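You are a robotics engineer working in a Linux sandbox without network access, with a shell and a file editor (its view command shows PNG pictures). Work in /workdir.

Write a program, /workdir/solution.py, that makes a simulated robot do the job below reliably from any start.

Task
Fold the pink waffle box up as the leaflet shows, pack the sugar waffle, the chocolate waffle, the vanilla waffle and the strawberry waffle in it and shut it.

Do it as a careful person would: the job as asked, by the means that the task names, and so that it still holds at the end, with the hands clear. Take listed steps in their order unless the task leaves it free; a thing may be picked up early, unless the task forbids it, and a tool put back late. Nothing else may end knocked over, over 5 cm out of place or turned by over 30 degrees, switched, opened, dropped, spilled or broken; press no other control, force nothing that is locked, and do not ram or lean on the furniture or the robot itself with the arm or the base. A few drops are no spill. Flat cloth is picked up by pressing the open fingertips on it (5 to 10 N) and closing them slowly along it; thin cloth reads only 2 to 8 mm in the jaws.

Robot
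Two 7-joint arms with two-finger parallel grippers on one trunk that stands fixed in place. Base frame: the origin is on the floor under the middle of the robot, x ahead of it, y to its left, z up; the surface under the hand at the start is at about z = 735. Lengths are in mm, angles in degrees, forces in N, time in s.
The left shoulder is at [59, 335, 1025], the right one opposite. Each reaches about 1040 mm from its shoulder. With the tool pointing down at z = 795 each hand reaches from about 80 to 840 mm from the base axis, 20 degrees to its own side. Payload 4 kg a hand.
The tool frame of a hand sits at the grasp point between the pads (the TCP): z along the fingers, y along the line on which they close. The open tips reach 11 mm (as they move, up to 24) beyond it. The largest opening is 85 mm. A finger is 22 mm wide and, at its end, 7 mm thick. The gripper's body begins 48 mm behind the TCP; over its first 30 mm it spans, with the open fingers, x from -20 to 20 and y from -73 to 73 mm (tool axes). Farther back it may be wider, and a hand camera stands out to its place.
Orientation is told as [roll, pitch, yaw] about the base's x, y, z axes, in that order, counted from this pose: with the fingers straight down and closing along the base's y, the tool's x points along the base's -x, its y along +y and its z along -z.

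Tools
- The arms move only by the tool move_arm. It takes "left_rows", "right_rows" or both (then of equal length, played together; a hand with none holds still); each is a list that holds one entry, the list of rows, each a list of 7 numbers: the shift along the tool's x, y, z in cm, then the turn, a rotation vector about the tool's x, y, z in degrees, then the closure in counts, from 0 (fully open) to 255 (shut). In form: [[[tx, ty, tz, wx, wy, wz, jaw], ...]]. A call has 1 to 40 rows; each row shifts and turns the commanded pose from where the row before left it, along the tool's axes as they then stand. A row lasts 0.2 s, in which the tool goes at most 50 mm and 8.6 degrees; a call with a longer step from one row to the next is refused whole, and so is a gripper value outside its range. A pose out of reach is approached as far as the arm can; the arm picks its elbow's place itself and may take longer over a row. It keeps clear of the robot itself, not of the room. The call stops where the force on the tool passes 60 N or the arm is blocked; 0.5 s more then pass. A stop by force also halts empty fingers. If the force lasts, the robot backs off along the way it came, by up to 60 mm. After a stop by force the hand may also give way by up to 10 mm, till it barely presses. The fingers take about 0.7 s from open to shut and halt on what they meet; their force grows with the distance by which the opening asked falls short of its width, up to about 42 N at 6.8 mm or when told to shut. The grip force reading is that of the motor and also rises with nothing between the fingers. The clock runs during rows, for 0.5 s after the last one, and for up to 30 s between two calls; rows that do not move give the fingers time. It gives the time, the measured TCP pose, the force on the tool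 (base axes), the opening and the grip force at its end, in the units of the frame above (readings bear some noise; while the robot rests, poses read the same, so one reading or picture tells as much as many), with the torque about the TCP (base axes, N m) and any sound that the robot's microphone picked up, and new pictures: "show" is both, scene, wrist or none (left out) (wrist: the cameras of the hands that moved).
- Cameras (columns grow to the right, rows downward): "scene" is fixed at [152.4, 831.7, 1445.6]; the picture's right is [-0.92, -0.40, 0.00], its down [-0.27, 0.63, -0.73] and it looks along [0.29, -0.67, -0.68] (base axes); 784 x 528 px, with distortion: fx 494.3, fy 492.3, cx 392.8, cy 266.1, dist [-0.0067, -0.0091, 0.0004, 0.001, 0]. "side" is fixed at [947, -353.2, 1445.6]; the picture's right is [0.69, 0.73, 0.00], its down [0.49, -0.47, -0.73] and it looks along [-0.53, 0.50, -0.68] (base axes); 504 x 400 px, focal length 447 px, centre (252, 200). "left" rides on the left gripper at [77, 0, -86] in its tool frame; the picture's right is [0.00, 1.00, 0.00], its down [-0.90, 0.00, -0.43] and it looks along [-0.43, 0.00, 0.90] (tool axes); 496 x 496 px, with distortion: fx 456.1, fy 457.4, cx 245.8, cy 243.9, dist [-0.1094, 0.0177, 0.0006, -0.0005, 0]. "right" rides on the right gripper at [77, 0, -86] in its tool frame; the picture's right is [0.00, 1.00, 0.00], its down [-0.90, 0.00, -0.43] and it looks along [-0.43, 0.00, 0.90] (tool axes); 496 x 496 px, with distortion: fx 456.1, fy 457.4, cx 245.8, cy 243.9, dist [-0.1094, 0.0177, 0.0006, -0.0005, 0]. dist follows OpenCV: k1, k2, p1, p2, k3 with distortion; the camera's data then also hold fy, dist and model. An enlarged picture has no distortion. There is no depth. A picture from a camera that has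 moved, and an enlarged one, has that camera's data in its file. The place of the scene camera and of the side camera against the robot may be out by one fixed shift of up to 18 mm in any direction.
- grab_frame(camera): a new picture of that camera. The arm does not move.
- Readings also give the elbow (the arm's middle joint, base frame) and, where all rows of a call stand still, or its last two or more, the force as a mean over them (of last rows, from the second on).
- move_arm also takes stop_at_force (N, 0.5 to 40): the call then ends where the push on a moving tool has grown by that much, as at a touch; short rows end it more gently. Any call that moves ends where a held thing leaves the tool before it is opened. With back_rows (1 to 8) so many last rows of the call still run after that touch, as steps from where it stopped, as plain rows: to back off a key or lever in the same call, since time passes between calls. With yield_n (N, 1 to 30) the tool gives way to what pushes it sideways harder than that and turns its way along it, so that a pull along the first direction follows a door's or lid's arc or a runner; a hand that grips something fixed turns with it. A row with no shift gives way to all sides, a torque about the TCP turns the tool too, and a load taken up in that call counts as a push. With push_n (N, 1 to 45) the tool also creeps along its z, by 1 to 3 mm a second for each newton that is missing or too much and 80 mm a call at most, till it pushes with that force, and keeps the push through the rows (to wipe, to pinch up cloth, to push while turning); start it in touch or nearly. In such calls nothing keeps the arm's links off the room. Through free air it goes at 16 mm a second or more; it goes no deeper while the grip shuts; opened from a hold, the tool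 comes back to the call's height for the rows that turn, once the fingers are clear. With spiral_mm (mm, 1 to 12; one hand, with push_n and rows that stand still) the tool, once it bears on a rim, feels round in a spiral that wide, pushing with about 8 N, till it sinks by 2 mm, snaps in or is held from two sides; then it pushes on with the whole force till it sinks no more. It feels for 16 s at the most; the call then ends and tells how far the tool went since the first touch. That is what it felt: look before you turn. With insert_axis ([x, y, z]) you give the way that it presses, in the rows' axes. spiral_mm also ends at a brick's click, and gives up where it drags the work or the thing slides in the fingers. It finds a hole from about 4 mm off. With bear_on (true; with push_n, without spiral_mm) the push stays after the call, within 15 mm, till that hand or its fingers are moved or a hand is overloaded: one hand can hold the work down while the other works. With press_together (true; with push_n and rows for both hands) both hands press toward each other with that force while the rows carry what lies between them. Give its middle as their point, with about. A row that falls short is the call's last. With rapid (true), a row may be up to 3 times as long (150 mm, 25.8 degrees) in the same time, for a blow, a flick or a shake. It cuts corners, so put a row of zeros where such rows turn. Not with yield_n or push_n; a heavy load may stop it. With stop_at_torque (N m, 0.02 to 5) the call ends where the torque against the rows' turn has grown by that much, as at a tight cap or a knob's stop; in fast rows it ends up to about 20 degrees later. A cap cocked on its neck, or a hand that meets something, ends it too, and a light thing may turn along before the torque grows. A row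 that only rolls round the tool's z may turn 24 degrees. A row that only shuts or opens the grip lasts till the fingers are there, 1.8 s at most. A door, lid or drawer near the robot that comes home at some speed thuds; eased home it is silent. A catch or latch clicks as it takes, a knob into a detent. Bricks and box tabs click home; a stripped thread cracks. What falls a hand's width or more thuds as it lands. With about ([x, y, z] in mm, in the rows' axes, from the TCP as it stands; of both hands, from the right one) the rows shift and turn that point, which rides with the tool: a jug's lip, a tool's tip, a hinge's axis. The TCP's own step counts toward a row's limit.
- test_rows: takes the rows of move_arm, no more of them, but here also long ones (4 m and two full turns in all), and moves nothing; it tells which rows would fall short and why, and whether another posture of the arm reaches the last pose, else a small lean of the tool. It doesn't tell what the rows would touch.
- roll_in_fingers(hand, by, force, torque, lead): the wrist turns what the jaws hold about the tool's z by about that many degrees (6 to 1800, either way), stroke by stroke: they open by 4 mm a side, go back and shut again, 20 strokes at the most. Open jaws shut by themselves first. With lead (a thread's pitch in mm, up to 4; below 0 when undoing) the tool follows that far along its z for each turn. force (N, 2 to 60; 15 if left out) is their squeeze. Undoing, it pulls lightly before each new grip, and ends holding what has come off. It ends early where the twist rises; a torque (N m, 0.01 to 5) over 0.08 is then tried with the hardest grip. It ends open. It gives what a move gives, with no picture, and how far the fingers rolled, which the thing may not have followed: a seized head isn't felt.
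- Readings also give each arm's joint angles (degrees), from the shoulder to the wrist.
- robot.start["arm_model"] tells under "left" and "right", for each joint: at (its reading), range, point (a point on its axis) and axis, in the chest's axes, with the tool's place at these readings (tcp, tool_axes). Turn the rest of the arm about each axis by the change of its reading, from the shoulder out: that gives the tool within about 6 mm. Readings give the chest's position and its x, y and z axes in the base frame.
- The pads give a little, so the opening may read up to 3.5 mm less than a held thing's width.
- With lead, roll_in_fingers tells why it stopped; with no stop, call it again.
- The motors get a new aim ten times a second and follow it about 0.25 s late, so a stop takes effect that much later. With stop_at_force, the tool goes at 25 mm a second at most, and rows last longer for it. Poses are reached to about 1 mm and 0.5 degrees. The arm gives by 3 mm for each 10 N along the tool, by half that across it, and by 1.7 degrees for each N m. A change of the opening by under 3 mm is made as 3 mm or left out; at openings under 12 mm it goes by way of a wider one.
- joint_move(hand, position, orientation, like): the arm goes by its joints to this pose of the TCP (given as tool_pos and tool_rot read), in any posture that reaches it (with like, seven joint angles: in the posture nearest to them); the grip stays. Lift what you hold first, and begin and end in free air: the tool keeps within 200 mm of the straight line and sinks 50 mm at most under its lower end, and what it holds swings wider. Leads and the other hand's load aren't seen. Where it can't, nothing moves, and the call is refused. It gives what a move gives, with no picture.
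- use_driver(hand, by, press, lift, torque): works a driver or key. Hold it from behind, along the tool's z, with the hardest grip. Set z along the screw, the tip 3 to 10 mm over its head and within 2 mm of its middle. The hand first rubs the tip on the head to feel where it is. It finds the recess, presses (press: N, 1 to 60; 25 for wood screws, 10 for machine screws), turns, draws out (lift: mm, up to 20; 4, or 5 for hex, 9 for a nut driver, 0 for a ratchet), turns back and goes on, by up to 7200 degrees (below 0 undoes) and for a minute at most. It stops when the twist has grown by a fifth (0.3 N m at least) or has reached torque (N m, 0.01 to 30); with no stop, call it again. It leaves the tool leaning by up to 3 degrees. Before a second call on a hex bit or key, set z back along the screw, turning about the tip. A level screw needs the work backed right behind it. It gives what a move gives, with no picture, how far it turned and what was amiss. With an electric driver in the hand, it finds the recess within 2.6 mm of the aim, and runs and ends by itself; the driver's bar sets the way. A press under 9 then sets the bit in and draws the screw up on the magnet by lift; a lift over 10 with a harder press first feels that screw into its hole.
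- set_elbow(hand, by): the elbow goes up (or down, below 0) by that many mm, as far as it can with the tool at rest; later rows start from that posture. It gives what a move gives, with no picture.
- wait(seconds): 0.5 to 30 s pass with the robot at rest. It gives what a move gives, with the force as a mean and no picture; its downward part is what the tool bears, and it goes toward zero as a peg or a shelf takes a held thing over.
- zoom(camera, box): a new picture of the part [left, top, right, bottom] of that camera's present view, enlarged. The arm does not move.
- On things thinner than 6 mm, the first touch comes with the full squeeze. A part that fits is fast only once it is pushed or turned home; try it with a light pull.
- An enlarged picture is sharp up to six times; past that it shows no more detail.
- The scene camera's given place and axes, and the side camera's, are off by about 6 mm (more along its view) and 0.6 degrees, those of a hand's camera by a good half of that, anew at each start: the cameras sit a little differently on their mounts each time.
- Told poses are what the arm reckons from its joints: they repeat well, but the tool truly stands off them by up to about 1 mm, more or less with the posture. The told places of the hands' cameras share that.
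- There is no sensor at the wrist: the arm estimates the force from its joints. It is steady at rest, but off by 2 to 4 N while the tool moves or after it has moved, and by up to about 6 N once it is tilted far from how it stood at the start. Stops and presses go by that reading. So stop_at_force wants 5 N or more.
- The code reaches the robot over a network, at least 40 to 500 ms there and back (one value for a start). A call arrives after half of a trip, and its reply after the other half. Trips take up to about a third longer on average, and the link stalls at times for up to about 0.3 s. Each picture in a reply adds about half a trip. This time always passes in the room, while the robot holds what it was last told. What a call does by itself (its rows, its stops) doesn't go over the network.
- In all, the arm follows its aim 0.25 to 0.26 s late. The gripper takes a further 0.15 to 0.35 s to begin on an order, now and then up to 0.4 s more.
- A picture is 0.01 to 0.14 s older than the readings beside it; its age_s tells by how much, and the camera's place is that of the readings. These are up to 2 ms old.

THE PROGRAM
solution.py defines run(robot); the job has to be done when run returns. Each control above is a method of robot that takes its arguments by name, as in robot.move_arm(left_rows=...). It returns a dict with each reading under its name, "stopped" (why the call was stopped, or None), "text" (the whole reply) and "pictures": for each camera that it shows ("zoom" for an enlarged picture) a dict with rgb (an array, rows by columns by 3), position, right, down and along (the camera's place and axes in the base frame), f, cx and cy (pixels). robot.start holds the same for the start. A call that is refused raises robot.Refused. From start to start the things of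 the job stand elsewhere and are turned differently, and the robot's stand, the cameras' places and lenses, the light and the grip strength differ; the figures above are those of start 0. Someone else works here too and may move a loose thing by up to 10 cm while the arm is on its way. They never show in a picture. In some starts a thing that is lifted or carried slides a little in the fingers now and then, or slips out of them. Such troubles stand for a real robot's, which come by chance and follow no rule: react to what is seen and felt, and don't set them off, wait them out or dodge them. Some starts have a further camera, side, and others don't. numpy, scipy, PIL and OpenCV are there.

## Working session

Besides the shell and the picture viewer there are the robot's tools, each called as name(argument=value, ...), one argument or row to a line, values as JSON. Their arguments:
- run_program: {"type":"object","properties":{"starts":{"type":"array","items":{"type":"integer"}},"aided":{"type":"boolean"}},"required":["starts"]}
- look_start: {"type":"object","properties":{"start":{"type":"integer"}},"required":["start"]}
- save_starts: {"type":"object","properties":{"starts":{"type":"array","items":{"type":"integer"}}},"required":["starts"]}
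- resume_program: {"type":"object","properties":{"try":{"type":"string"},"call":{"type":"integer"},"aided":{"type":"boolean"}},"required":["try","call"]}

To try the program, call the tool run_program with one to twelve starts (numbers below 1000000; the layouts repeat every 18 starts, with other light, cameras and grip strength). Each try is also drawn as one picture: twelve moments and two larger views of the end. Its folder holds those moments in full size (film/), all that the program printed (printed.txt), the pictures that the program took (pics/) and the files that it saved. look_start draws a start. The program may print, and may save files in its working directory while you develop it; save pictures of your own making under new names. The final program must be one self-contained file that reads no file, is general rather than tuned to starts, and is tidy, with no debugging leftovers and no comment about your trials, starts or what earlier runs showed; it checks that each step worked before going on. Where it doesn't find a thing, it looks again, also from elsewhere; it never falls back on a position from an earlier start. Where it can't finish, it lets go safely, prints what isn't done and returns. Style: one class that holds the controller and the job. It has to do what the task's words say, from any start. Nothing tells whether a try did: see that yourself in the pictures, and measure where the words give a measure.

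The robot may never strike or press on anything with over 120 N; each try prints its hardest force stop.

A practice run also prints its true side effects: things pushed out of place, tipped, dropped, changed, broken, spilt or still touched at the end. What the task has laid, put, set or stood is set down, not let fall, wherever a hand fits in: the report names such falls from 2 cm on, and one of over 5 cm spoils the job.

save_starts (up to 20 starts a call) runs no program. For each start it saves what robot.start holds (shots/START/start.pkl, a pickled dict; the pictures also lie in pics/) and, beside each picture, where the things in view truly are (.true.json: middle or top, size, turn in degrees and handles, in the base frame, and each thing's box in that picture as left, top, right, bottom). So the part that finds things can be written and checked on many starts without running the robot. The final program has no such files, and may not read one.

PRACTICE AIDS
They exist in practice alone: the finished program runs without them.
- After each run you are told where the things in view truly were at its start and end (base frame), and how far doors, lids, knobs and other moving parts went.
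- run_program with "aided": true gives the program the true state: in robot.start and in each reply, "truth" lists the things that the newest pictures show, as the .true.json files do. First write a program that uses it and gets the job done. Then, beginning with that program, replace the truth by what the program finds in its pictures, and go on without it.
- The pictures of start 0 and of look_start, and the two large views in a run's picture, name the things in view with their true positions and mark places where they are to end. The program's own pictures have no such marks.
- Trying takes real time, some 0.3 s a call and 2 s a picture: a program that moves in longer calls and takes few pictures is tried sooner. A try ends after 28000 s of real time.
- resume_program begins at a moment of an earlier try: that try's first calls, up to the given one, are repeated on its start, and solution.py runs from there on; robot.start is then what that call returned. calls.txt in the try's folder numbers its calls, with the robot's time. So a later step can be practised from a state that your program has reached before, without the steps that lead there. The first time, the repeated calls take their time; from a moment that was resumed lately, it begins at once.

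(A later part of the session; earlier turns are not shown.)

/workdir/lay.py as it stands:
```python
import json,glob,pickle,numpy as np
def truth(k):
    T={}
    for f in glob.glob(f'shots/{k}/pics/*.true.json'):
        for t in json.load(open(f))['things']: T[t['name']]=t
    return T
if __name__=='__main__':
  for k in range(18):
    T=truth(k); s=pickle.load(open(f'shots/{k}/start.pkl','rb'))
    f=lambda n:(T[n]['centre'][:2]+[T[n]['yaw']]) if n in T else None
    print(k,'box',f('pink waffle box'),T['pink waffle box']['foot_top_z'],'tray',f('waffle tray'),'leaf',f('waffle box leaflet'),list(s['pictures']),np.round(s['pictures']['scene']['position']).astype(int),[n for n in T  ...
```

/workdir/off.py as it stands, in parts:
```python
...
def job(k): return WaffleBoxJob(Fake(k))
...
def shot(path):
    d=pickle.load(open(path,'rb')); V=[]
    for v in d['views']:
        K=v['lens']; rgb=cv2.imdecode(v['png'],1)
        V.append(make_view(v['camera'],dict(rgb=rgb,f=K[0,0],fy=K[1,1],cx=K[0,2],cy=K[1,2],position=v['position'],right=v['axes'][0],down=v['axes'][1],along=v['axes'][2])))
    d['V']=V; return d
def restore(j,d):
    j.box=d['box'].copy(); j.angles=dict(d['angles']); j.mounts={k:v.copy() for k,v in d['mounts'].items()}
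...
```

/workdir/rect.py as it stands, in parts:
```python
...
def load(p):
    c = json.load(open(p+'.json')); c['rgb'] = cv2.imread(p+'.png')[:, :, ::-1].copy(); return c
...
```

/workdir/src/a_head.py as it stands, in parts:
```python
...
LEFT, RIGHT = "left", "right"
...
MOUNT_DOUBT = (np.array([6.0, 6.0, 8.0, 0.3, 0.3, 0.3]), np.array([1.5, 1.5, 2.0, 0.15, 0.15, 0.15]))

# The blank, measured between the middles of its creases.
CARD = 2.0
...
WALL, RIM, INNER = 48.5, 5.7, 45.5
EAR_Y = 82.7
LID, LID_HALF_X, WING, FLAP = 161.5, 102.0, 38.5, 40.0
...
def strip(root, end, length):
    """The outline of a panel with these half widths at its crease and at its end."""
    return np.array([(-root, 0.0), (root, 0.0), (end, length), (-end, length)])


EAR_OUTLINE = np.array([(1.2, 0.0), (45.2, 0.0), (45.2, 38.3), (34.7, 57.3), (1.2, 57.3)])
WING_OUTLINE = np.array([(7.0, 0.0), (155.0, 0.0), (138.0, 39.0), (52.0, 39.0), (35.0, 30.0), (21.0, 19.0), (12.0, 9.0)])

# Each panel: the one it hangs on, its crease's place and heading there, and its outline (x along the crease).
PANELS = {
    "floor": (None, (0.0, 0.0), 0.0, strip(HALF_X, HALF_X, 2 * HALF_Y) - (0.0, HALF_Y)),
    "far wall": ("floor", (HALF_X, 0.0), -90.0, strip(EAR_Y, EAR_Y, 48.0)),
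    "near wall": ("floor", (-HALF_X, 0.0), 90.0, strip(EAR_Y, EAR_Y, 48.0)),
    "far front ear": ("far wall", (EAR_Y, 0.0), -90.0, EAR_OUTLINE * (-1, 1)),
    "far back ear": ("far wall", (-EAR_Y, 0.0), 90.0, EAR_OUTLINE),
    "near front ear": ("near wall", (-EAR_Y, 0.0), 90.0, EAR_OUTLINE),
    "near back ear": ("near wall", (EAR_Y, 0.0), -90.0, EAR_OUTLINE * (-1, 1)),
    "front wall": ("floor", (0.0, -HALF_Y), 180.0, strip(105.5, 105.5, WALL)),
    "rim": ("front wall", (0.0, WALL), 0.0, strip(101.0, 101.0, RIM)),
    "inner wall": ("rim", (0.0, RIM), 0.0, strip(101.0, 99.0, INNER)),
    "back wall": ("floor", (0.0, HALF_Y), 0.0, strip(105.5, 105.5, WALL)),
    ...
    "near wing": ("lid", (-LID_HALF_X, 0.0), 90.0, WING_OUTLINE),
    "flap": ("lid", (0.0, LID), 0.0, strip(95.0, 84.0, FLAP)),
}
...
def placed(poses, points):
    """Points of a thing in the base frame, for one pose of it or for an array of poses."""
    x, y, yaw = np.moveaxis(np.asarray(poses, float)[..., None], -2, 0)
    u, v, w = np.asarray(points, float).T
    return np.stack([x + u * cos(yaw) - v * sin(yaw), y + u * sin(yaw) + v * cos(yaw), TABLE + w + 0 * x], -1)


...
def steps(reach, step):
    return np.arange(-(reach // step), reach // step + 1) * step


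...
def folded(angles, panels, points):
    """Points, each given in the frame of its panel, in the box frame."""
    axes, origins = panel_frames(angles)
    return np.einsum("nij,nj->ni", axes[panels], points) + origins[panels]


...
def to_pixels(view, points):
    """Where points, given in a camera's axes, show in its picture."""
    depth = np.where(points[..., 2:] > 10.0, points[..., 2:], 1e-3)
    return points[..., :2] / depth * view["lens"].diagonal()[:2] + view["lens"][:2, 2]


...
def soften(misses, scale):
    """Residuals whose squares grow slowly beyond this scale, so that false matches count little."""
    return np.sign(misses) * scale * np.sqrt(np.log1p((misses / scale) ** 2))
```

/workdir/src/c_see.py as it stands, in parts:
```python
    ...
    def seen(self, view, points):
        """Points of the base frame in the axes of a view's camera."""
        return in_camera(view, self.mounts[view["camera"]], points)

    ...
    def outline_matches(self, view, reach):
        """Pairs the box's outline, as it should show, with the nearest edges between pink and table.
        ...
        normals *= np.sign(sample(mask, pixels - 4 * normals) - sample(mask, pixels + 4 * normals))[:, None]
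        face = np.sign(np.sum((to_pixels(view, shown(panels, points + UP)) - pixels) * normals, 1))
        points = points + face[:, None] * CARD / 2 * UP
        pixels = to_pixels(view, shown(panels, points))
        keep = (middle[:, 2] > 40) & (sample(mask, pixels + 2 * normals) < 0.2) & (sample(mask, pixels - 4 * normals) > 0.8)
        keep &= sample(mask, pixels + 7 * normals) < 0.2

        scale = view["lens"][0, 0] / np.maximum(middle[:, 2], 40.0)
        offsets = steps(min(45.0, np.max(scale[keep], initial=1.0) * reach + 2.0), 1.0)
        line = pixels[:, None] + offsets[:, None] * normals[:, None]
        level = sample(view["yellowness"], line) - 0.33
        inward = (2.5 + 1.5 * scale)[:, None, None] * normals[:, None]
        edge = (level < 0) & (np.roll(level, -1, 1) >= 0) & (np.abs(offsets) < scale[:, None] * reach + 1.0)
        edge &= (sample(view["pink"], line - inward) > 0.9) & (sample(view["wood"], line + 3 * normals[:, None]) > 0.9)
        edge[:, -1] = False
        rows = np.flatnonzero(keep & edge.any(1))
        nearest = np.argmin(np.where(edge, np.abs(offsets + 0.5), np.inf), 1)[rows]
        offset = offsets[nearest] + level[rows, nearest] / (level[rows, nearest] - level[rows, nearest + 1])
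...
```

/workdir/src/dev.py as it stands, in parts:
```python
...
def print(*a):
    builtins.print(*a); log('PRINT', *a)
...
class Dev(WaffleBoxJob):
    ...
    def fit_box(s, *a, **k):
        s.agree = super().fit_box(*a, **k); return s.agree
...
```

```bash
cd /workdir; cat runs/030_start9/log.txt | cut -c1-230 | head -90; python3 - <<'E'
import pickle
for k in range(18):
    s=pickle.load(open(f'shots/{k}/start.pkl','rb'))
    print(k, list(s['pictures']), s['left_tool_pos'], s['left_tool_rot'], s['left_joint angles'], s['right_tool_pos'], s['right_tool_rot'], s['right_joint angles'], s['chest position'])
print(s['arm_model'])
E
```

```text
#1 3s r tip [  35.5 -475.4  349. ] lag [0.4 0.  0.6] att [5 0 0] F [ 0.1  0.4 -0.1] w85.3 g0.0 q [-20   8 -48  92   6  83 151] gap428 
#3 6s l tip [  0.3  89.9 309.8] lag [-0.3  0.1 -0.2] att [5 0 0] F [0.4 0.7 1.8] w85.3 g0.1 q [-60  12 -64  99  11  76 174] gap566 
#5 11s l tip [  0.6 160.1 309.5] lag [-0.6 -0.1  0.1] att [95  0  0] F [-0.2 -0.4  1.9] w85.3 g0.1 q [-55  11 -46  96   8  76  98] gap628 
#7 15s l tip [ 40.  200.2 309.8] lag [-0.  -0.2 -0.2] att [-175    0    0] F [0.1 0.7 1.5] w85.3 g0.0 q [-40  16 -26  87   7  78  13] gap632 
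#9 19s l tip [ -0.4  70.7 308.9] lag [ 0.4 -0.7  0.7] att [-85   0   0] F [0.6 0.6 1.5] w85.3 g0.0 q [-21   5 -20 100   2  75 -89] gap546 
#11 30s l tip [ 23.5 231.1 240.1] lag [ 0.9 -1.1  0.4] att [  0 -25   0] F [-0.2  0.8  1.8] w85.3 g0.1 q [ -84   71 -122  118   72   87  143] gap645 
#12 33s r tip [ -20.3 -169.6  239.5] lag [ 0.3 -0.4  0.1] att [50  0  0] F [0.1 0.9 0.3] w85.3 g0.0 q [ 31  42 -52  72  32  80 145] gap375 
#14 38s r tip [  0.  -34.9 225.2] lag [-0.1 -0.7  0.3] att [-90   0 -25] F [ 0.5  1.3 -1.5] w85.3 g0.1 q [ 42  38 -22  76   3  46  25] gap313 
#15 40s l tip [ 24.4 230.2 240. ] lag [ 0.  -0.1  0.5] att [  0 -25   0] F [-0.3  0.2  1.7] w85.3 g0.1 q [ -84   71 -122  118   72   87  143] gap313 
    waffle tray [ 419.3 -132.    63.1] true ([419.0, -135.0], -117.0)
    waffle box leaflet [630.  234.   -4.7] true ([736.0, 289.0], -95.0)
== #23 survey ok=True box [388.9 275.4  -5.4] err [-0.1 -0.6 -0. ] len 3210 wood [0 0 0 1]  cpu0.5
MOUNTS {'scene': [-6.48, 10.28, 25.63, 0.56, 0.28, 0.31], 'right': [-3.24, -1.02, 3.46, 0.11, 0.04, -0.42], 'left': [-2.01, -3.0, 6.21, -0.42, 0.08, -0.26], 'side': [0.7, 2.12, 27.09, -0.04, -0.01, 0.17]}
@@ MARK survey call 23 clock 40.0
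STEP far wall box [388.9 275.4  -5.4] margin [56.1]
#24 53s r tip [-69.8   1.4   9.1] lag [-0.2 -1.4 -0.3] att [-90   0 -20] F [ 1.   0.2 -1.6] w85.3 g0.1 q [ 56  56 -14  81   9  26  15] gap293 
#25 55s r tip [-68.8   3.1   7.6] lag [-1.2 -3.   1.2] att [-90   0 -21] F [ -1.6 -10.6  28.9] w85.5 g0.8 q [ 56  56 -14  81   9  25  15] gap295 
#26 56s r tip [-69.2   3.1   7.8] lag [ -2.5 -10.4   1.1] att [-90   0 -22] F [-1.6  0.  32. ] w85.5 g1.0 q [ 55  56 -14  82   9  23  15] gap296 
== #30 far wall ok=True box [389.4 277.1  -5.4] err [-0.6 -0.9 -0.1] len 2250 wood [0 0 0 2]  cpu0.6
#31 63s l tip [175.5  -0.1   4.8] lag [0.4 0.1 0.3] att [4 0 1] F [-1.2 -0.   0. ] w70.5 g0.1 q [-29  81 -84  92  81  83 120] gap248 
#32 64s l tip [175.3  -0.5   1.2] lag [ 0.5  0.5 -6.1] att [4 0 1] F [-1.4  0.5  1.2] w70.5 g0.0 q [-29  82 -83  92  81  82 120] gap248 touch
#33 66s l tip [167.6   1.1   1.7] lag [-5.4 -1.1 -1. ] att [ 3 -1  1] F [10.9  0.4 -0.6] w69.9 g0.0 q [-30  81 -83  95  82  81 119] gap240 
#34 68s l tip [167.7   1.1   1.4] lag [-3.3 -1.1 -0.6] att [ 3 -1  1] F [8.4 1.5 0.7] w70.5 g0.1 q [-30  81 -83  94  82  82 119] gap240 
#35 74s l tip [91.3  0.8 27.6] lag [-1.1 -0.9 -2. ] att [0 0 0] F [4.5 0.5 6.1] w70.8 g0.9 q [-34  77 -86 109  79  82 112] gap168 
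#37 84s l tip [135.1   1.2  60.9] lag [ 0.2 -1.2  0.4] att [0 0 0] F [ 0.4  0.7 -0.9] w70.5 g0.1 q [-32  75 -88  99  76  85 120] gap214 
#38 87s r tip [-69.6  -0.2  25. ] lag [-0.6 -1.5 29.2] att [-90   0 -20] F [0.9 0.9 0. ] w85.3 g0.0 q [ 56  54 -14  80   9  28  14] gap213 
#39 90s r tip [  1.  -36.3 224.1] lag [-1.   0.7  1.4] att [-90   0 -25] F [ 0.7  1.  -2.1] w85.3 g0.0 q [ 41  38 -23  75   3  47  26] gap159 
#40 92s l tip [ 24.4 231.8 239.8] lag [ 0.  -1.9  0.7] att [  0 -25   0] F [1.1 0.1 0.1] w85.3 g0.0 q [ -84   72 -122  117   73   88  144] gap316 
== #44 far wall ok=True box [389.6 276.7  -5.2] err [ 0.  -0.7 -0.1] len 2660 wood [0 0 0 1] fwa=82/81.6 cpu0.8
    waffle box leaflet [635.  260.7  -4.7] true ([736.0, 289.0], -95.0)
@@ MARK far wall call 44 clock 92.5
#45 101s r tip [  59.7 -231.2  179.9] lag [-0.3 -0.6  0.6] att [-85   3 -25] F [ 1.2  1.2 -0.8] w85.3 g0.0 q [  8  32 -36 100  -3  38  55] gap503 
DRAG [389.6 276.7  -5.2] -> [448. 196.   0.]
#46 105s l tip [109.9   1.3  15.4] lag [ 0.4 -1.3  1.1] att [90  0  0] F [0.5 2.9 1.4] w45.2 g0.1 q [-32  69 -74 105  72  70  28] gap283 
#47 107s l tip [106.3   1.7  13. ] lag [-0.  -1.7  0.9] att [90  0  0] F [ 1.6  1.6 -0.2] w2.3 g17.3 q [-32  68 -74 106  72  70  28] gap283 
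#48 111s l tip [106.7   1.5  16. ] lag [-0.5 -1.5  0.4] att [90  0  0] F [-0.7  1.   0.5] w44.7 g0.0 q [-20  71 -72  90  70  73  25] gap239 
#49 113s r tip [  0.3 -34.9 224.9] lag [-0.3 -0.7  0.6] att [-90   0 -25] F [ 1.2  0.5 -1. ] w85.3 g0.2 q [ 26  38 -30  78   1  50  42] gap135 
#50 115s l tip [ 94.3  52.7 143.9] lag [-73.9 179.2  91.4] att [76 -2 -7] F [-1.2  1.4 -1.6] w72.8 g1.7 q [-23  59 -79  90  64  86  43] gap151 STOP stopped in row 7 (left hand): the force on the tool passed its limit at 72 N (the 
PRINT TROUBLE the left hand did not get to its place
0 ['scene', 'right', 'left', 'side'] [478.9, 256.7, 1059.1] [0.0, 0.0, 0.1] [-7.4, 17.9, -23.9, 84.3, 7.3, 79.4, 163.2] [429.0, -166.3, 1067.0] [0.0, -0.1, 0.0] [-9.1, 18.1, -45.0, 86.6, 12.9, 80.6, 143.3] [-0.2, -0.0, 1025.0]
1 ['scene', 'right', 'left', 'side'] [530.3, 117.9, 974.0] [0.0, 0.0, 0.0] [6.7, 34.9, -30.8, 76.7, 17.8, 73.3, 141.9] [449.2, -305.2, 1070.2] [0.0, -0.1, 0.1] [-47.4, 33.9, -86.6, 88.0, 33.8, 89.7, 141.4] [0.1, 0.2, 1024.8]
2 ['scene', 'right', 'left', 'side'] [508.8, 192.8, 983.6] [-0.1, -0.1, 0.2] [-10.3, 31.2, -43.8, 85.5, 22.1, 72.1, 143.7] [517.1, -166.9, 997.1] [0.1, 0.0, 0.1] [-7.4, 33.3, -45.8, 80.4, 23.9, 76.2, 140.7] [0.0, 0.1, 1024.7]
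3 ['scene', 'right', 'left', 'side'] [509.0, 367.0, 1021.6] [0.1, -0.2, -0.1] [36.6, 30.9, 67.4, 87.2, -28.7, 80.9, -147.5] [454.2, -72.4, 1027.8] [0.1, 0.0, 0.0] [20.2, 24.6, -19.7, 80.1, 8.3, 76.7, 139.8] [-0.0, -0.1, 1024.9]
4 ['scene', 'right', 'left', 'side'] [374.0, 34.7, 1045.0] [-0.1, 0.0, 0.1] [25.0, 19.3, -25.4, 85.2, 8.3, 77.3, 128.9] [534.8, -563.5, 976.6] [0.0, 0.0, 0.1] [-5.0, 36.0, 38.7, 75.2, -22.3, 76.3, -136.5] [-0.0, 0.1, 1024.9]
5 ['scene', 'right', 'left', 'side'] [521.7, 284.8, 1047.6] [0.0, -0.1, -0.1] [-29.8, 34.2, -63.5, 77.8, 30.3, 85.9, 148.7] [439.9, -135.5, 1055.0] [0.1, -0.1, 0.0] [-0.3, 20.7, -39.2, 84.4, 13.1, 79.5, 140.5] [-0.0, -0.1, 1024.9]
6 ['scene', 'right', 'left', 'side'] [428.6, 166.8, 1070.4] [0.0, 0.0, 0.1] [-1.0, 15.7, -33.0, 86.4, 8.6, 80.5, 147.5] [491.4, -232.4, 1058.9] [0.0, -0.1, 0.0] [-26.6, 32.1, -67.4, 80.4, 29.5, 86.4, 140.7] [-0.1, 0.2, 1025.0]
7 ['scene', 'right', 'left', 'side'] [507.7, 194.5, 979.8] [0.0, 0.1, 0.0] [-1.8, 27.7, -28.5, 86.4, 13.7, 69.4, 151.2] [504.1, -203.2, 1044.5] [0.0, 0.0, 0.0] [-16.5, 30.7, -54.9, 78.7, 24.9, 83.1, 142.6] [0.1, 0.0, 1024.6]
8 ['scene', 'right', 'left', 'side'] [437.1, 142.4, 1073.7] [0.0, 0.1, 0.2] [5.6, 17.7, -28.8, 82.7, 8.5, 81.9, 145.3] [541.0, -317.5, 1003.9] [0.0, -0.1, 0.0] [-33.1, 39.2, -64.1, 80.3, 35.2, 81.8, 149.5] [0.2, 0.1, 1024.8]
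9 ['scene', 'right', 'left', 'side'] [500.5, 210.9, 1004.3] [0.0, 0.0, 0.0] [-11.9, 27.8, -41.9, 85.5, 18.9, 73.9, 148.1] [423.2, -179.4, 1065.3] [0.0, -0.2, -0.1] [-12.7, 16.8, -46.7, 88.8, 12.4, 79.6, 144.8] [-0.1, -0.1, 1024.9]
10 ['scene', 'right', 'left', 'side'] [470.4, 271.5, 1009.4] [0.0, 0.1, 0.0] [-8.8, 18.3, -22.7, 93.1, 7.4, 70.2, 164.7] [510.3, -187.5, 1025.8] [0.1, -0.1, 0.0] [-11.1, 30.6, -47.7, 79.5, 22.5, 79.6, 143.4] [0.1, -0.0, 1024.9]
11 ['scene', 'right', 'left', 'side'] [459.6, 27.1, 979.5] [0.0, -0.1, 0.0] [36.3, 29.1, -1.3, 80.2, 0.8, 70.7, 142.4] [558.0, -442.8, 991.4] [0.0, 0.0, 0.0] [15.7, 35.8, 51.2, 78.0, -27.6, 79.1, -144.8] [-0.1, 0.1, 1024.9]
12 ['scene', 'right', 'left', 'side'] [492.3, 229.8, 1059.0] [0.0, 0.0, 0.0] [-1.8, 20.2, -21.5, 80.8, 7.4, 80.3, 160.3] [511.8, -183.4, 1016.9] [0.0, -0.1, 0.0] [-9.7, 30.9, -45.9, 80.1, 22.1, 78.1, 143.3] [0.0, 0.2, 1024.8]
13 ['scene', 'right', 'left', 'side'] [506.8, 196.0, 1013.6] [0.0, 0.0, 0.0] [-12.9, 30.8, -48.6, 82.1, 23.1, 77.5, 143.3] [490.0, -235.2, 988.7] [-0.1, -0.1, 0.0] [-24.0, 31.9, -58.0, 90.3, 28.0, 73.4, 141.7] [-0.0, 0.1, 1024.8]
14 ['scene', 'right', 'left', 'side'] [494.0, 226.9, 1051.9] [0.1, -0.1, 0.1] [-15.7, 25.0, -44.9, 81.0, 17.7, 81.1, 150.7] [523.2, -286.2, 1004.1] [0.0, 0.0, 0.0] [-28.1, 34.0, -56.8, 83.5, 28.6, 77.8, 149.9] [0.1, -0.1, 1024.8]
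15 ['scene', 'right', 'left', 'side'] [376.7, -7.7, 1014.8] [0.0, 0.0, 0.0] [41.9, 22.8, -7.1, 83.8, 2.9, 73.5, 130.8] [471.4, -509.9, 1010.0] [0.0, 0.0, -0.1] [2.5, 23.3, 38.7, 88.3, -15.0, 73.7, -141.9] [-0.1, -0.1, 1024.8]
16 ['scene', 'right', 'left', 'side'] [441.4, 129.0, 1045.5] [0.0, 0.0, 0.0] [7.8, 19.7, -28.2, 85.1, 9.4, 77.5, 143.4] [420.7, -185.5, 1069.5] [0.0, 0.0, 0.0] [-14.9, 16.3, -48.3, 88.8, 12.3, 80.4, 145.6] [0.0, -0.1, 1024.9]
17 ['scene', 'right', 'left', 'side'] [434.0, 152.8, 1069.0] [0.0, -0.1, 0.1] [0.2, 17.5, -34.5, 84.7, 10.0, 80.8, 144.9] [489.7, -235.9, 991.8] [0.0, -0.1, 0.0] [-24.3, 31.7, -58.2, 90.0, 27.8, 73.9, 142.1] [-0.3, 0.1, 1024.7]
{'left': {'at': [0.2, 17.49, -34.5, 84.67, 10.01, 80.84, 144.93], 'range': [[-175.0, 175.0], [-126.0, 126.0], [-175.0, 175.0], [2.0, 145.0], [-175.0, 175.0], [-117.0, 117.0], [-175.0, 175.0]], 'point': [[60.0, 330.0, -128.4], [60.0, 335.4, 0.0], [123.3, 341.5, 200.7], [183.0, 336.1, 402.4], [348.1, 212.7, 370.5], [433.7, 152.5, 353.8], [433.9, 152.5, 186.3]], 'axis': [[0.0, 0.0, -1.0], [0.0035, 1.0, 0.0], [0.3006, -0.001, 0.9538], [0.5431, 0.8222, -0.1702], [0.8086, -0.5668, -0.1581], [0.5742, 0.8187, 0.0014], [0.0017, 0.0005, -1.0]], 'slides': [False, False, False, False, False, False, False], 'tcp': [434.1, 152.5, 44.3], 'tool_axes': [[-1.0, -0.0005, -0.0017], [-0.0005, 1.0, 0.0005], [0.0017, 0.0005, -1.0]]}, 'right': {'at': [-24.29, 31.72, -58.22, 89.98, 27.8, 73.89, 142.05], 'range': [[-175.0, 175.0], [-126.0, 126.0], [-175.0, 175.0], [2.0, 145.0], [-175.0, 175.0], [-117.0, 117.0], [-175.0, 175.0]], 'point': [[60.0, -330.0, -128.4], [57.8, -334.9, 0.0], [156.0, -386.2, 178.9], [254.0, -426.8, 360.7], [409.2, -298.7, 305.9], [489.4, -236.1, 276.6], [489.5, -236.0, 109.1]], 'axis': [[0.0, 0.0, 1.0], [0.4114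, 0.9115, 0.0], [-0.4793, 0.2163, -0.8506], [-0.4424, 0.7775, 0.447], [-0.7581, -0.5905, 0.2767], [-0.6147, 0.7887, -0.0013], [-0.0014, 0.0005, 1.0]], 'slides': [False, False, False, False, False, False, False], 'tcp': [489.7, -236.1, -32.9], 'tool_axes': [[-1.0, 0.0002, -0.0014], [0.0002, 1.0, -0.0005], [0.0014, -0.0005, -1.0]]}}
```

```bash
cd /workdir; cat > t6.py <<'E'
# outline residuals with the box at its true pose, mounts and an edge bias free
from off import *
import collections,sys
res=collections.defaultdict(list)
for k in (9,14,17,6):
    j=job(k); D=[shot(f) for f in sorted(glob.glob(f'runs/030_start{k}/shot_*.pkl'))]
    D=[d for d in D if d['step']=='survey']; restore(j,D[-1]); V=[v for d in D for v in d['V']]
    tb=D[-1]['true_box']; cams=list(j.mounts)
    j.fit_box(V,cameras=cams,reaches=(6.,3.,3.)); print(k,'err',np.round(j.box-tb,2).tolist(),{c:np.round(m,1).tolist() for c,m in j.mounts.items()})
    M=[j.outline_matches(v,5.) for v in V]; j.box=tb
    def f(x,out=None):
        j.mounts.update(zip(cams,x[2:].reshape(-1,6))); R=[]
        for v,(pan,pts,nor,pix) in zip(V,M):
            sh=j.seen(v,placed(j.box,folded(j.angles,pan,pts))); sc=v['lens'][0,0]/sh[:,2]
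            r=np.sum((pix-to_pixels(v,sh))*nor,1)-x[0]-x[1]*sc
            R.append(r/np.hypot(.8,.7*sc))
            if out is not None and v['camera'] in('left','right'):
                for p,q,y in zip(pan,pts,r/sc+x[1]):
                    o=list(PANELS.values())[p][3]; e=np.argmin([abs((b-a)[0]*(q[1]-a[1])-(b-a)[1]*(q[0]-a[0]))/np.linalg.norm(b-a) for a,b in zip(o,np.roll(o,-1,0))])
                    out[list(PANELS)[p],int(e)].append(y)
        return np.r_[soften(np.concatenate(R),1.),x[2:]/np.concatenate([MOUNT_DOUBT[c in(LEFT,RIGHT)] for c in cams])*3]
    x=least_squares(f,np.r_[0,0,np.concatenate([j.mounts[c] for c in cams])]).x; f(x,res)
    print('   bias px,mm',np.round(x[:2],2).tolist(),{c:np.round(m,1).tolist() for c,m in j.mounts.items()})
for k,v in sorted(res.items()): print(k,len(v),f'{np.median(v):.2f} {np.std(v):.2f}',end=' | ')
E
python3 t6.py; python3 lay.py | cut -c1-150
```

```text
9 err [-0.09, -0.77, 0.13] {'scene': [-7.1, 7.7, 26.0, 0.4, 0.2, 0.0], 'right': [-3.0, -1.5, 3.3, 0.0, 0.0, -0.5], 'left': [-3.6, -5.6, 5.4, -0.7, 0.3, -0.4], 'side': [0.7, 1.6, 26.7, -0.0, 0.0, 0.1]}
   bias px,mm [0.7, 1.92] {'scene': [-1.2, 0.2, 7.9, 0.1, -0.1, 0.1], 'right': [-2.2, -1.5, -1.8, 0.1, -0.1, -0.1], 'left': [-1.6, 1.8, 1.1, -0.1, -0.0, -0.3], 'side': [-1.2, 0.5, 4.2, -0.1, 0.2, 0.1]}
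14 err [-0.25, -0.82, -0.14] {'scene': [0.9, -8.2, 6.8, -0.4, 0.5, 0.5], 'right': [-3.1, 0.4, 5.1, 0.1, 0.0, 0.0], 'left': [-5.0, -6.3, 6.8, -0.5, 0.1, -0.2], 'side': [10.3, 2.4, 27.9, -0.0, 0.0, 0.6]}
   bias px,mm [-0.9, 3.77] {'scene': [5.3, -1.3, 2.2, -0.0, 0.4, 0.3], 'right': [-1.8, -1.0, -1.2, 0.1, -0.2, 0.0], 'left': [-2.4, 0.6, 0.4, 0.0, -0.2, -0.2], 'side': [7.3, 5.1, 18.9, 0.1, 0.1, 0.3]}
17 err [0.28, 0.91, -0.1] {'scene': [8.8, 9.2, 31.9, -0.4, -0.5, -0.0], 'right': [-4.9, -1.7, 4.0, 0.3, -0.0, 0.2], 'left': [1.9, -7.3, 8.1, -0.4, 0.3, -0.4], 'side': [-8.9, 1.7, 23.5, -0.5, 0.6, 0.7]}
   bias px,mm [0.23, 2.43] {'scene': [0.1, 13.8, 16.5, -0.1, -0.3, -0.1], 'right': [-3.6, -3.5, -1.7, 0.1, -0.3, -0.1], 'left': [2.0, -1.4, 3.1, 0.0, 0.2, -0.3], 'side': [-2.3, 5.6, 6.2, -0.3, 0.3, 0.3]}
6 err [-0.22, -1.33, -0.18] {'scene': [9.2, 12.9, 21.3, 0.0, -0.3, 0.1], 'right': [-2.3, 0.8, -0.2, 0.2, 0.1, 0.2], 'left': [-0.2, -4.3, -0.6, -0.6, 0.6, -0.1], 'side': [-16.0, 12.4, 23.1, 0.2, 0.6, -0.1]}
   bias px,mm [0.53, 1.93] {'scene': [7.5, 9.5, 3.1, -0.1, -0.2, -0.1], 'right': [-1.1, -0.8, -4.7, 0.1, -0.1, 0.0], 'left': [2.7, 1.3, -5.6, -0.2, 0.3, -0.1], 'side': [-3.9, 7.5, 5.2, -0.1, -0.2, -0.0]}
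('back wall', 2) 11 2.77 1.02 | ('far back ear', 1) 225 2.59 1.00 | ('far back ear', 2) 135 1.24 1.13 | ('far back ear', 3) 168 -0.90 1.25 | ('far front ear', 1) 85 1.88 0.93 | ('far front ear', 2) 47 2.98 1.16 | ('far front ear', 3) 94 2.86 1.30 | ('far front ear', 4) 2 -2.33 0.02 | ('far wall', 1) 1 -0.87 0.00 | ('far wall', 2) 769 1.41 0.98 | ('far wall', 3) 2 4.57 1.82 | ('far wing', 1) 132 3.38 1.12 | ('far wing', 2) 295 2.49 0.83 | ('far wing', 3) 84 2.99 0.76 | ('far wing', 4) 101 3.58 0.72 | ('far wing', 5) 64 4.04 0.60 | ('far wing', 6) 9 1.71 0.98 | ('flap', 1) 144 2.93 0.81 | ('flap', 2) 410 2.67 1.19 | ('flap', 3) 64 3.82 0.89 | ('front wall', 2) 3 3.32 1.42 | ('inner wall', 1) 115 3.91 0.63 | ('inner wall', 2) 600 2.80 1.57 | ('inner wall', 3) 164 2.79 0.99 | ('lid', 1) 19 0.86 0.88 | ('lid', 2) 28 1.74 1.47 | ('lid', 3) 9 2.07 0.75 | ('near back ear', 1) 138 2.62 0.89 | ('near back ear', 2) 72 1.89 1.03 | ('near back ear', 3) 91 -0.61 1.38 | ('near front ear', 1) 25 3.02 0.92 | ('near front ear', 2) 12 3.96 1.44 | ('near front ear', 3) 55 3.19 1.34 | ('near front ear', 4) 12 -2.23 0.35 | ('near wall', 2) 531 2.01 0.82 | ('near wing', 1) 67 4.30 1.29 | ('near wing', 2) 165 3.27 0.83 | ('near wing', 3) 38 3.08 0.83 | ('near wing', 4) 54 3.79 1.01 | ('near wing', 5) 36 4.37 0.99 | ('near wing', 6) 3 3.35 0.83 | ('rim', 1) 5 3.87 0.48 | ('rim', 3) 5 3.49 0.83 | 0 box [414.0, 246.0, -14.0] [735.0, 737.0] tray [472.0, -164.0, -130.0] leaf None ['scene', 'right', 'left', 'side'] [ 152  832 1446] []
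1 box [380.0, 149.0, -6.0] [735.0, 737.0] tray [403.0, -219.0, 43.0] leaf [738.0, 118.0, -92.0] ['scene', 'right', 'left', 'side'] [ -28 -375 1554] []
2 box [400.0, 254.0, 9.0] [735.0, 737.0] tray [483.0, -174.0, 66.0] leaf [783.0, 182.0, -90.0] ['scene', 'right', 'left', 'side'] [  67  846 1433] []
3 box [447.0, 351.0, 9.0] [735.0, 737.0] tray [395.0, -54.0, 82.0] leaf [792.0, 295.0, -91.0] ['scene', 'right', 'left', 'side'] [  59  985 1394] []
4 box [415.0, 73.0, -7.0] [735.0, 737.0] tray None leaf None ['scene', 'right', 'left', 'side'] [ 294  697 1466] []
5 box [349.0, 253.0, -7.0] [735.0, 737.0] tray [372.0, -182.0, -36.0] leaf [739.0, 102.0, -87.0] ['scene', 'right', 'left', 'side'] [ 914 -207 1539] [
6 box [450.0, 194.0, -23.0] [735.0, 737.0] tray [534.0, -138.0, 20.0] leaf None ['scene', 'right', 'left', 'side'] [ -51 -346 1391] []
7 box [417.0, 227.0, 9.0] [735.0, 737.0] tray [454.0, -189.0, 72.0] leaf [795.0, 197.0, -77.0] ['scene', 'right', 'left', 'side'] [ 865  670 1547] []
8 box [407.0, 234.0, -18.0] [735.0, 737.0] tray [481.0, -153.0, -135.0] leaf None ['scene', 'right', 'left', 'side'] [-165 -325 1425] []
9 box [389.0, 276.0, -5.0] [735.0, 737.0] tray [419.0, -135.0, -117.0] leaf [736.0, 289.0, -95.0] ['scene', 'right', 'left', 'side'] [  44  890 1351] 
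10 box [434.0, 233.0, 28.0] [735.0, 737.0] tray [466.0, -122.0, 14.0] leaf None ['scene', 'right', 'left', 'side'] [  68 -405 1545] []
11 box [405.0, 115.0, 18.0] [735.0, 737.0] tray None leaf [731.0, -22.0, -93.0] ['scene', 'right', 'left', 'side'] [ 974  350 1513] []
12 box [400.0, 214.0, -14.0] [735.0, 737.0] tray [452.0, -168.0, -18.0] leaf [794.0, 257.0, -83.0] ['scene', 'right', 'left', 'side'] [ 211  868 1411]
13 box [428.0, 208.0, 12.0] [735.0, 737.0] tray [461.0, -128.0, -158.0] leaf [786.0, 79.0, -86.0] ['scene', 'right', 'left', 'side'] [ 194 -301 1644] 
14 box [424.0, 200.0, -26.0] [735.0, 737.0] tray [422.0, -172.0, -22.0] leaf None ['scene', 'right', 'left', 'side'] [ 193 -387 1644] []
15 box [418.0, 72.0, -7.0] [735.0, 737.0] tray [390.0, -299.0, 23.0] leaf None ['scene', 'right', 'left', 'side'] [ 288  730 1408] []
16 box [450.0, 180.0, -34.0] [735.0, 737.0] tray [478.0, -165.0, 101.0] leaf None ['scene', 'right', 'left', 'side'] [  -4 1066 1556] []
17 box [367.0, 151.0, -17.0] [735.0, 737.0] tray [387.0, -210.0, -123.0] leaf [735.0, 184.0, -79.0] ['scene', 'right', 'left', 'side'] [1076  -15 1441
```

```bash
cd /workdir; python3 - <<'E'
import re
p='src/a_head.py'; s=open(p).read()
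s=s.replace('''EAR_OUTLINE = np.array([(1.2, 0.0), (45.2, 0.0), (45.2, 38.3), (34.7, 57.3), (1.2, 57.3)])
WING_OUTLINE = np.array([(7.0, 0.0), (155.0, 0.0), (138.0, 39.0), (52.0, 39.0), (35.0, 30.0), (21.0, 19.0), (12.0, 9.0)])
''','''FRONT_EAR = np.array([(1.2, 0.0), (45.6, 0.0), (45.6, 40.0), (35.2, 58.3), (1.2, 58.3)])
BACK_EAR = np.array([(1.2, 0.0), (45.6, 0.0), (45.6, 37.0), (35.6, 54.6), (1.2, 54.6)])
WING_OUTLINE = np.array([(4.5, 0.0), (157.0, 0.0), (139.6, 39.8), (51.5, 39.8), (34.0, 31.0), (19.5, 20.3), (10.0, 10.0)])
''')
s=s.replace('''"far front ear": ("far wall", (EAR_Y, 0.0), -90.0, EAR_OUTLINE * (-1, 1))''','''"far front ear": ("far wall", (EAR_Y, 0.0), -90.0, FRONT_EAR * (-1, 1))''')
s=s.replace('''"far back ear": ("far wall", (-EAR_Y, 0.0), 90.0, EAR_OUTLINE)''','''"far back ear": ("far wall", (-EAR_Y, 0.0), 90.0, BACK_EAR)''')
s=s.replace('''"near front ear": ("near wall", (-EAR_Y, 0.0), 90.0, EAR_OUTLINE)''','''"near front ear": ("near wall", (-EAR_Y, 0.0), 90.0, FRONT_EAR)''')
s=s.replace('''"near back ear": ("near wall", (EAR_Y, 0.0), -90.0, EAR_OUTLINE * (-1, 1))''','''"near back ear": ("near wall", (EAR_Y, 0.0), -90.0, BACK_EAR * (-1, 1))''')
s=s.replace("strip(EAR_Y, EAR_Y, 48.0)","strip(EAR_Y, EAR_Y, 47.7)")
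s=s.replace("strip(101.0, 101.0, RIM)","strip(102.5, 102.5, RIM)").replace("strip(101.0, 99.0, INNER)","strip(102.5, 100.3, INNER + 0.5)").replace("strip(95.0, 84.0, FLAP)","strip(96.3, 85.2, FLAP + 0.7)")
s=s.replace('''# The blank, measured''','''# The card's colour shows this far beyond its edges.
FRINGE = 2.0

# The blank, measured''')
open(p,'w').write(s)
p='src/c_see.py'; s=open(p).read()
s=s.replace('''        offsets = steps(min(45.0, np.max(scale[keep], initial=1.0) * reach + 2.0), 1.0)
''','''        fringe = ((FRINGE * scale + 0.3)[:, None] * normals)
        offsets = steps(min(45.0, np.max(scale[keep], initial=1.0) * reach + 2.0), 1.0)
''').replace("((FRINGE * scale + 0.3)[:, None] * normals)","(FRINGE * scale + 0.3)[:, None] * normals")
s=s.replace("line = pixels[:, None] + offsets","line = (pixels + fringe)[:, None] + offsets")
open(p,'w').write(s)
E
python3 t6.py
```

```text
9 err [-0.4, -0.47, 0.22] {'scene': [3.0, 7.6, 10.0, 0.5, -0.3, 0.4], 'right': [-3.7, -0.3, -1.2, 0.1, 0.0, -0.5], 'left': [-1.0, 0.7, 0.4, -0.3, -0.0, -0.4], 'side': [-0.0, 4.0, 7.9, 0.1, 0.2, -0.1]}
   bias px,mm [0.58, -1.22] {'scene': [-1.4, 0.5, 8.9, 0.1, -0.1, 0.2], 'right': [-2.4, -1.1, 0.5, 0.1, -0.1, -0.2], 'left': [-1.6, 1.3, 1.7, -0.1, -0.0, -0.2], 'side': [-0.1, 1.4, 6.5, -0.0, 0.2, 0.1]}
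14 err [-0.11, -0.05, 0.05] {'scene': [4.9, 1.7, -0.4, 0.1, 0.4, 0.5], 'right': [-1.4, -1.5, 0.6, -0.1, -0.2, -0.0], 'left': [-2.2, -0.1, 0.1, -0.1, -0.2, -0.3], 'side': [6.9, 14.8, 14.1, 0.6, 0.1, 0.3]}
   bias px,mm [-0.65, 0.37] {'scene': [4.9, -0.3, 2.4, -0.0, 0.4, 0.4], 'right': [-1.8, -0.9, 0.8, 0.0, -0.2, 0.0], 'left': [-2.4, 0.3, 0.7, 0.0, -0.1, -0.2], 'side': [6.1, 4.5, 17.8, 0.1, 0.2, 0.3]}
17 err [-0.34, 0.75, -0.03] {'scene': [2.5, 18.2, 18.2, 0.2, -0.3, -0.1], 'right': [-2.8, -6.1, -0.7, -0.1, -0.5, -0.2], 'left': [4.0, -1.8, 2.7, -0.0, 0.0, -0.4], 'side': [-0.6, 3.9, 7.1, -0.4, 0.2, 0.5]}
   bias px,mm [-0.08, -0.16] {'scene': [-0.3, 12.4, 16.8, -0.1, -0.2, -0.1], 'right': [-3.3, -4.0, -0.2, 0.1, -0.3, -0.2], 'left': [2.2, -1.3, 3.2, 0.0, 0.2, -0.3], 'side': [-0.5, 6.5, 8.6, -0.3, 0.2, 0.3]}
6 err [-0.26, -0.45, -0.05] {'scene': [11.6, 13.8, 5.3, 0.2, -0.4, -0.1], 'right': [-0.4, -0.6, -4.5, 0.0, -0.2, -0.1], 'left': [2.5, 1.5, -6.9, -0.2, 0.3, -0.1], 'side': [-5.1, 12.4, 6.5, 0.2, -0.1, 0.0]}
   bias px,mm [0.17, -0.58] {'scene': [9.7, 10.7, 6.4, -0.0, -0.3, -0.1], 'right': [-1.1, -0.5, -3.4, 0.0, -0.1, -0.1], 'left': [2.7, 1.1, -5.9, -0.2, 0.3, -0.1], 'side': [-4.7, 7.7, 5.8, -0.1, -0.1, -0.1]}
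('far back ear', 1) 225 -0.38 0.74 | ('far back ear', 2) 138 -0.74 0.83 | ('far back ear', 3) 176 -0.95 0.93 | ('far front ear', 1) 102 -0.62 0.81 | ('far front ear', 2) 48 -0.27 1.02 | ('far front ear', 3) 98 -0.11 0.89 | ('far wall', 2) 777 -0.85 0.72 | ('far wing', 1) 133 -0.18 1.10 | ('far wing', 2) 297 -0.13 0.82 | ('far wing', 3) 88 -0.08 0.69 | ('far wing', 4) 107 0.01 0.62 | ('far wing', 5) 68 -0.00 0.53 | ('far wing', 6) 4 -1.54 0.57 | ('flap', 1) 144 -0.12 0.80 | ('flap', 2) 417 0.19 1.11 | ('flap', 3) 64 0.50 0.75 | ('inner wall', 1) 115 -0.09 0.60 | ('inner wall', 2) 615 -0.04 1.37 | ('inner wall', 3) 160 -0.73 0.58 | ('lid', 1) 18 -0.63 0.87 | ('lid', 2) 26 0.38 1.07 | ('lid', 3) 9 0.28 0.63 | ('near back ear', 1) 137 -0.04 0.74 | ('near back ear', 2) 72 -0.61 0.77 | ('near back ear', 3) 92 -0.82 1.09 | ('near front ear', 1) 29 -0.02 0.94 | ('near front ear', 2) 12 0.03 1.29 | ('near front ear', 3) 56 -0.36 0.97 | ('near wall', 2) 536 -0.18 0.65 | ('near wing', 1) 66 0.07 1.20 | ('near wing', 2) 168 0.40 0.57 | ('near wing', 3) 40 0.13 0.58 | ('near wing', 4) 54 0.25 0.63 | ('near wing', 5) 40 0.52 0.63 | ('near wing', 6) 2 -1.02 1.16 | 
```

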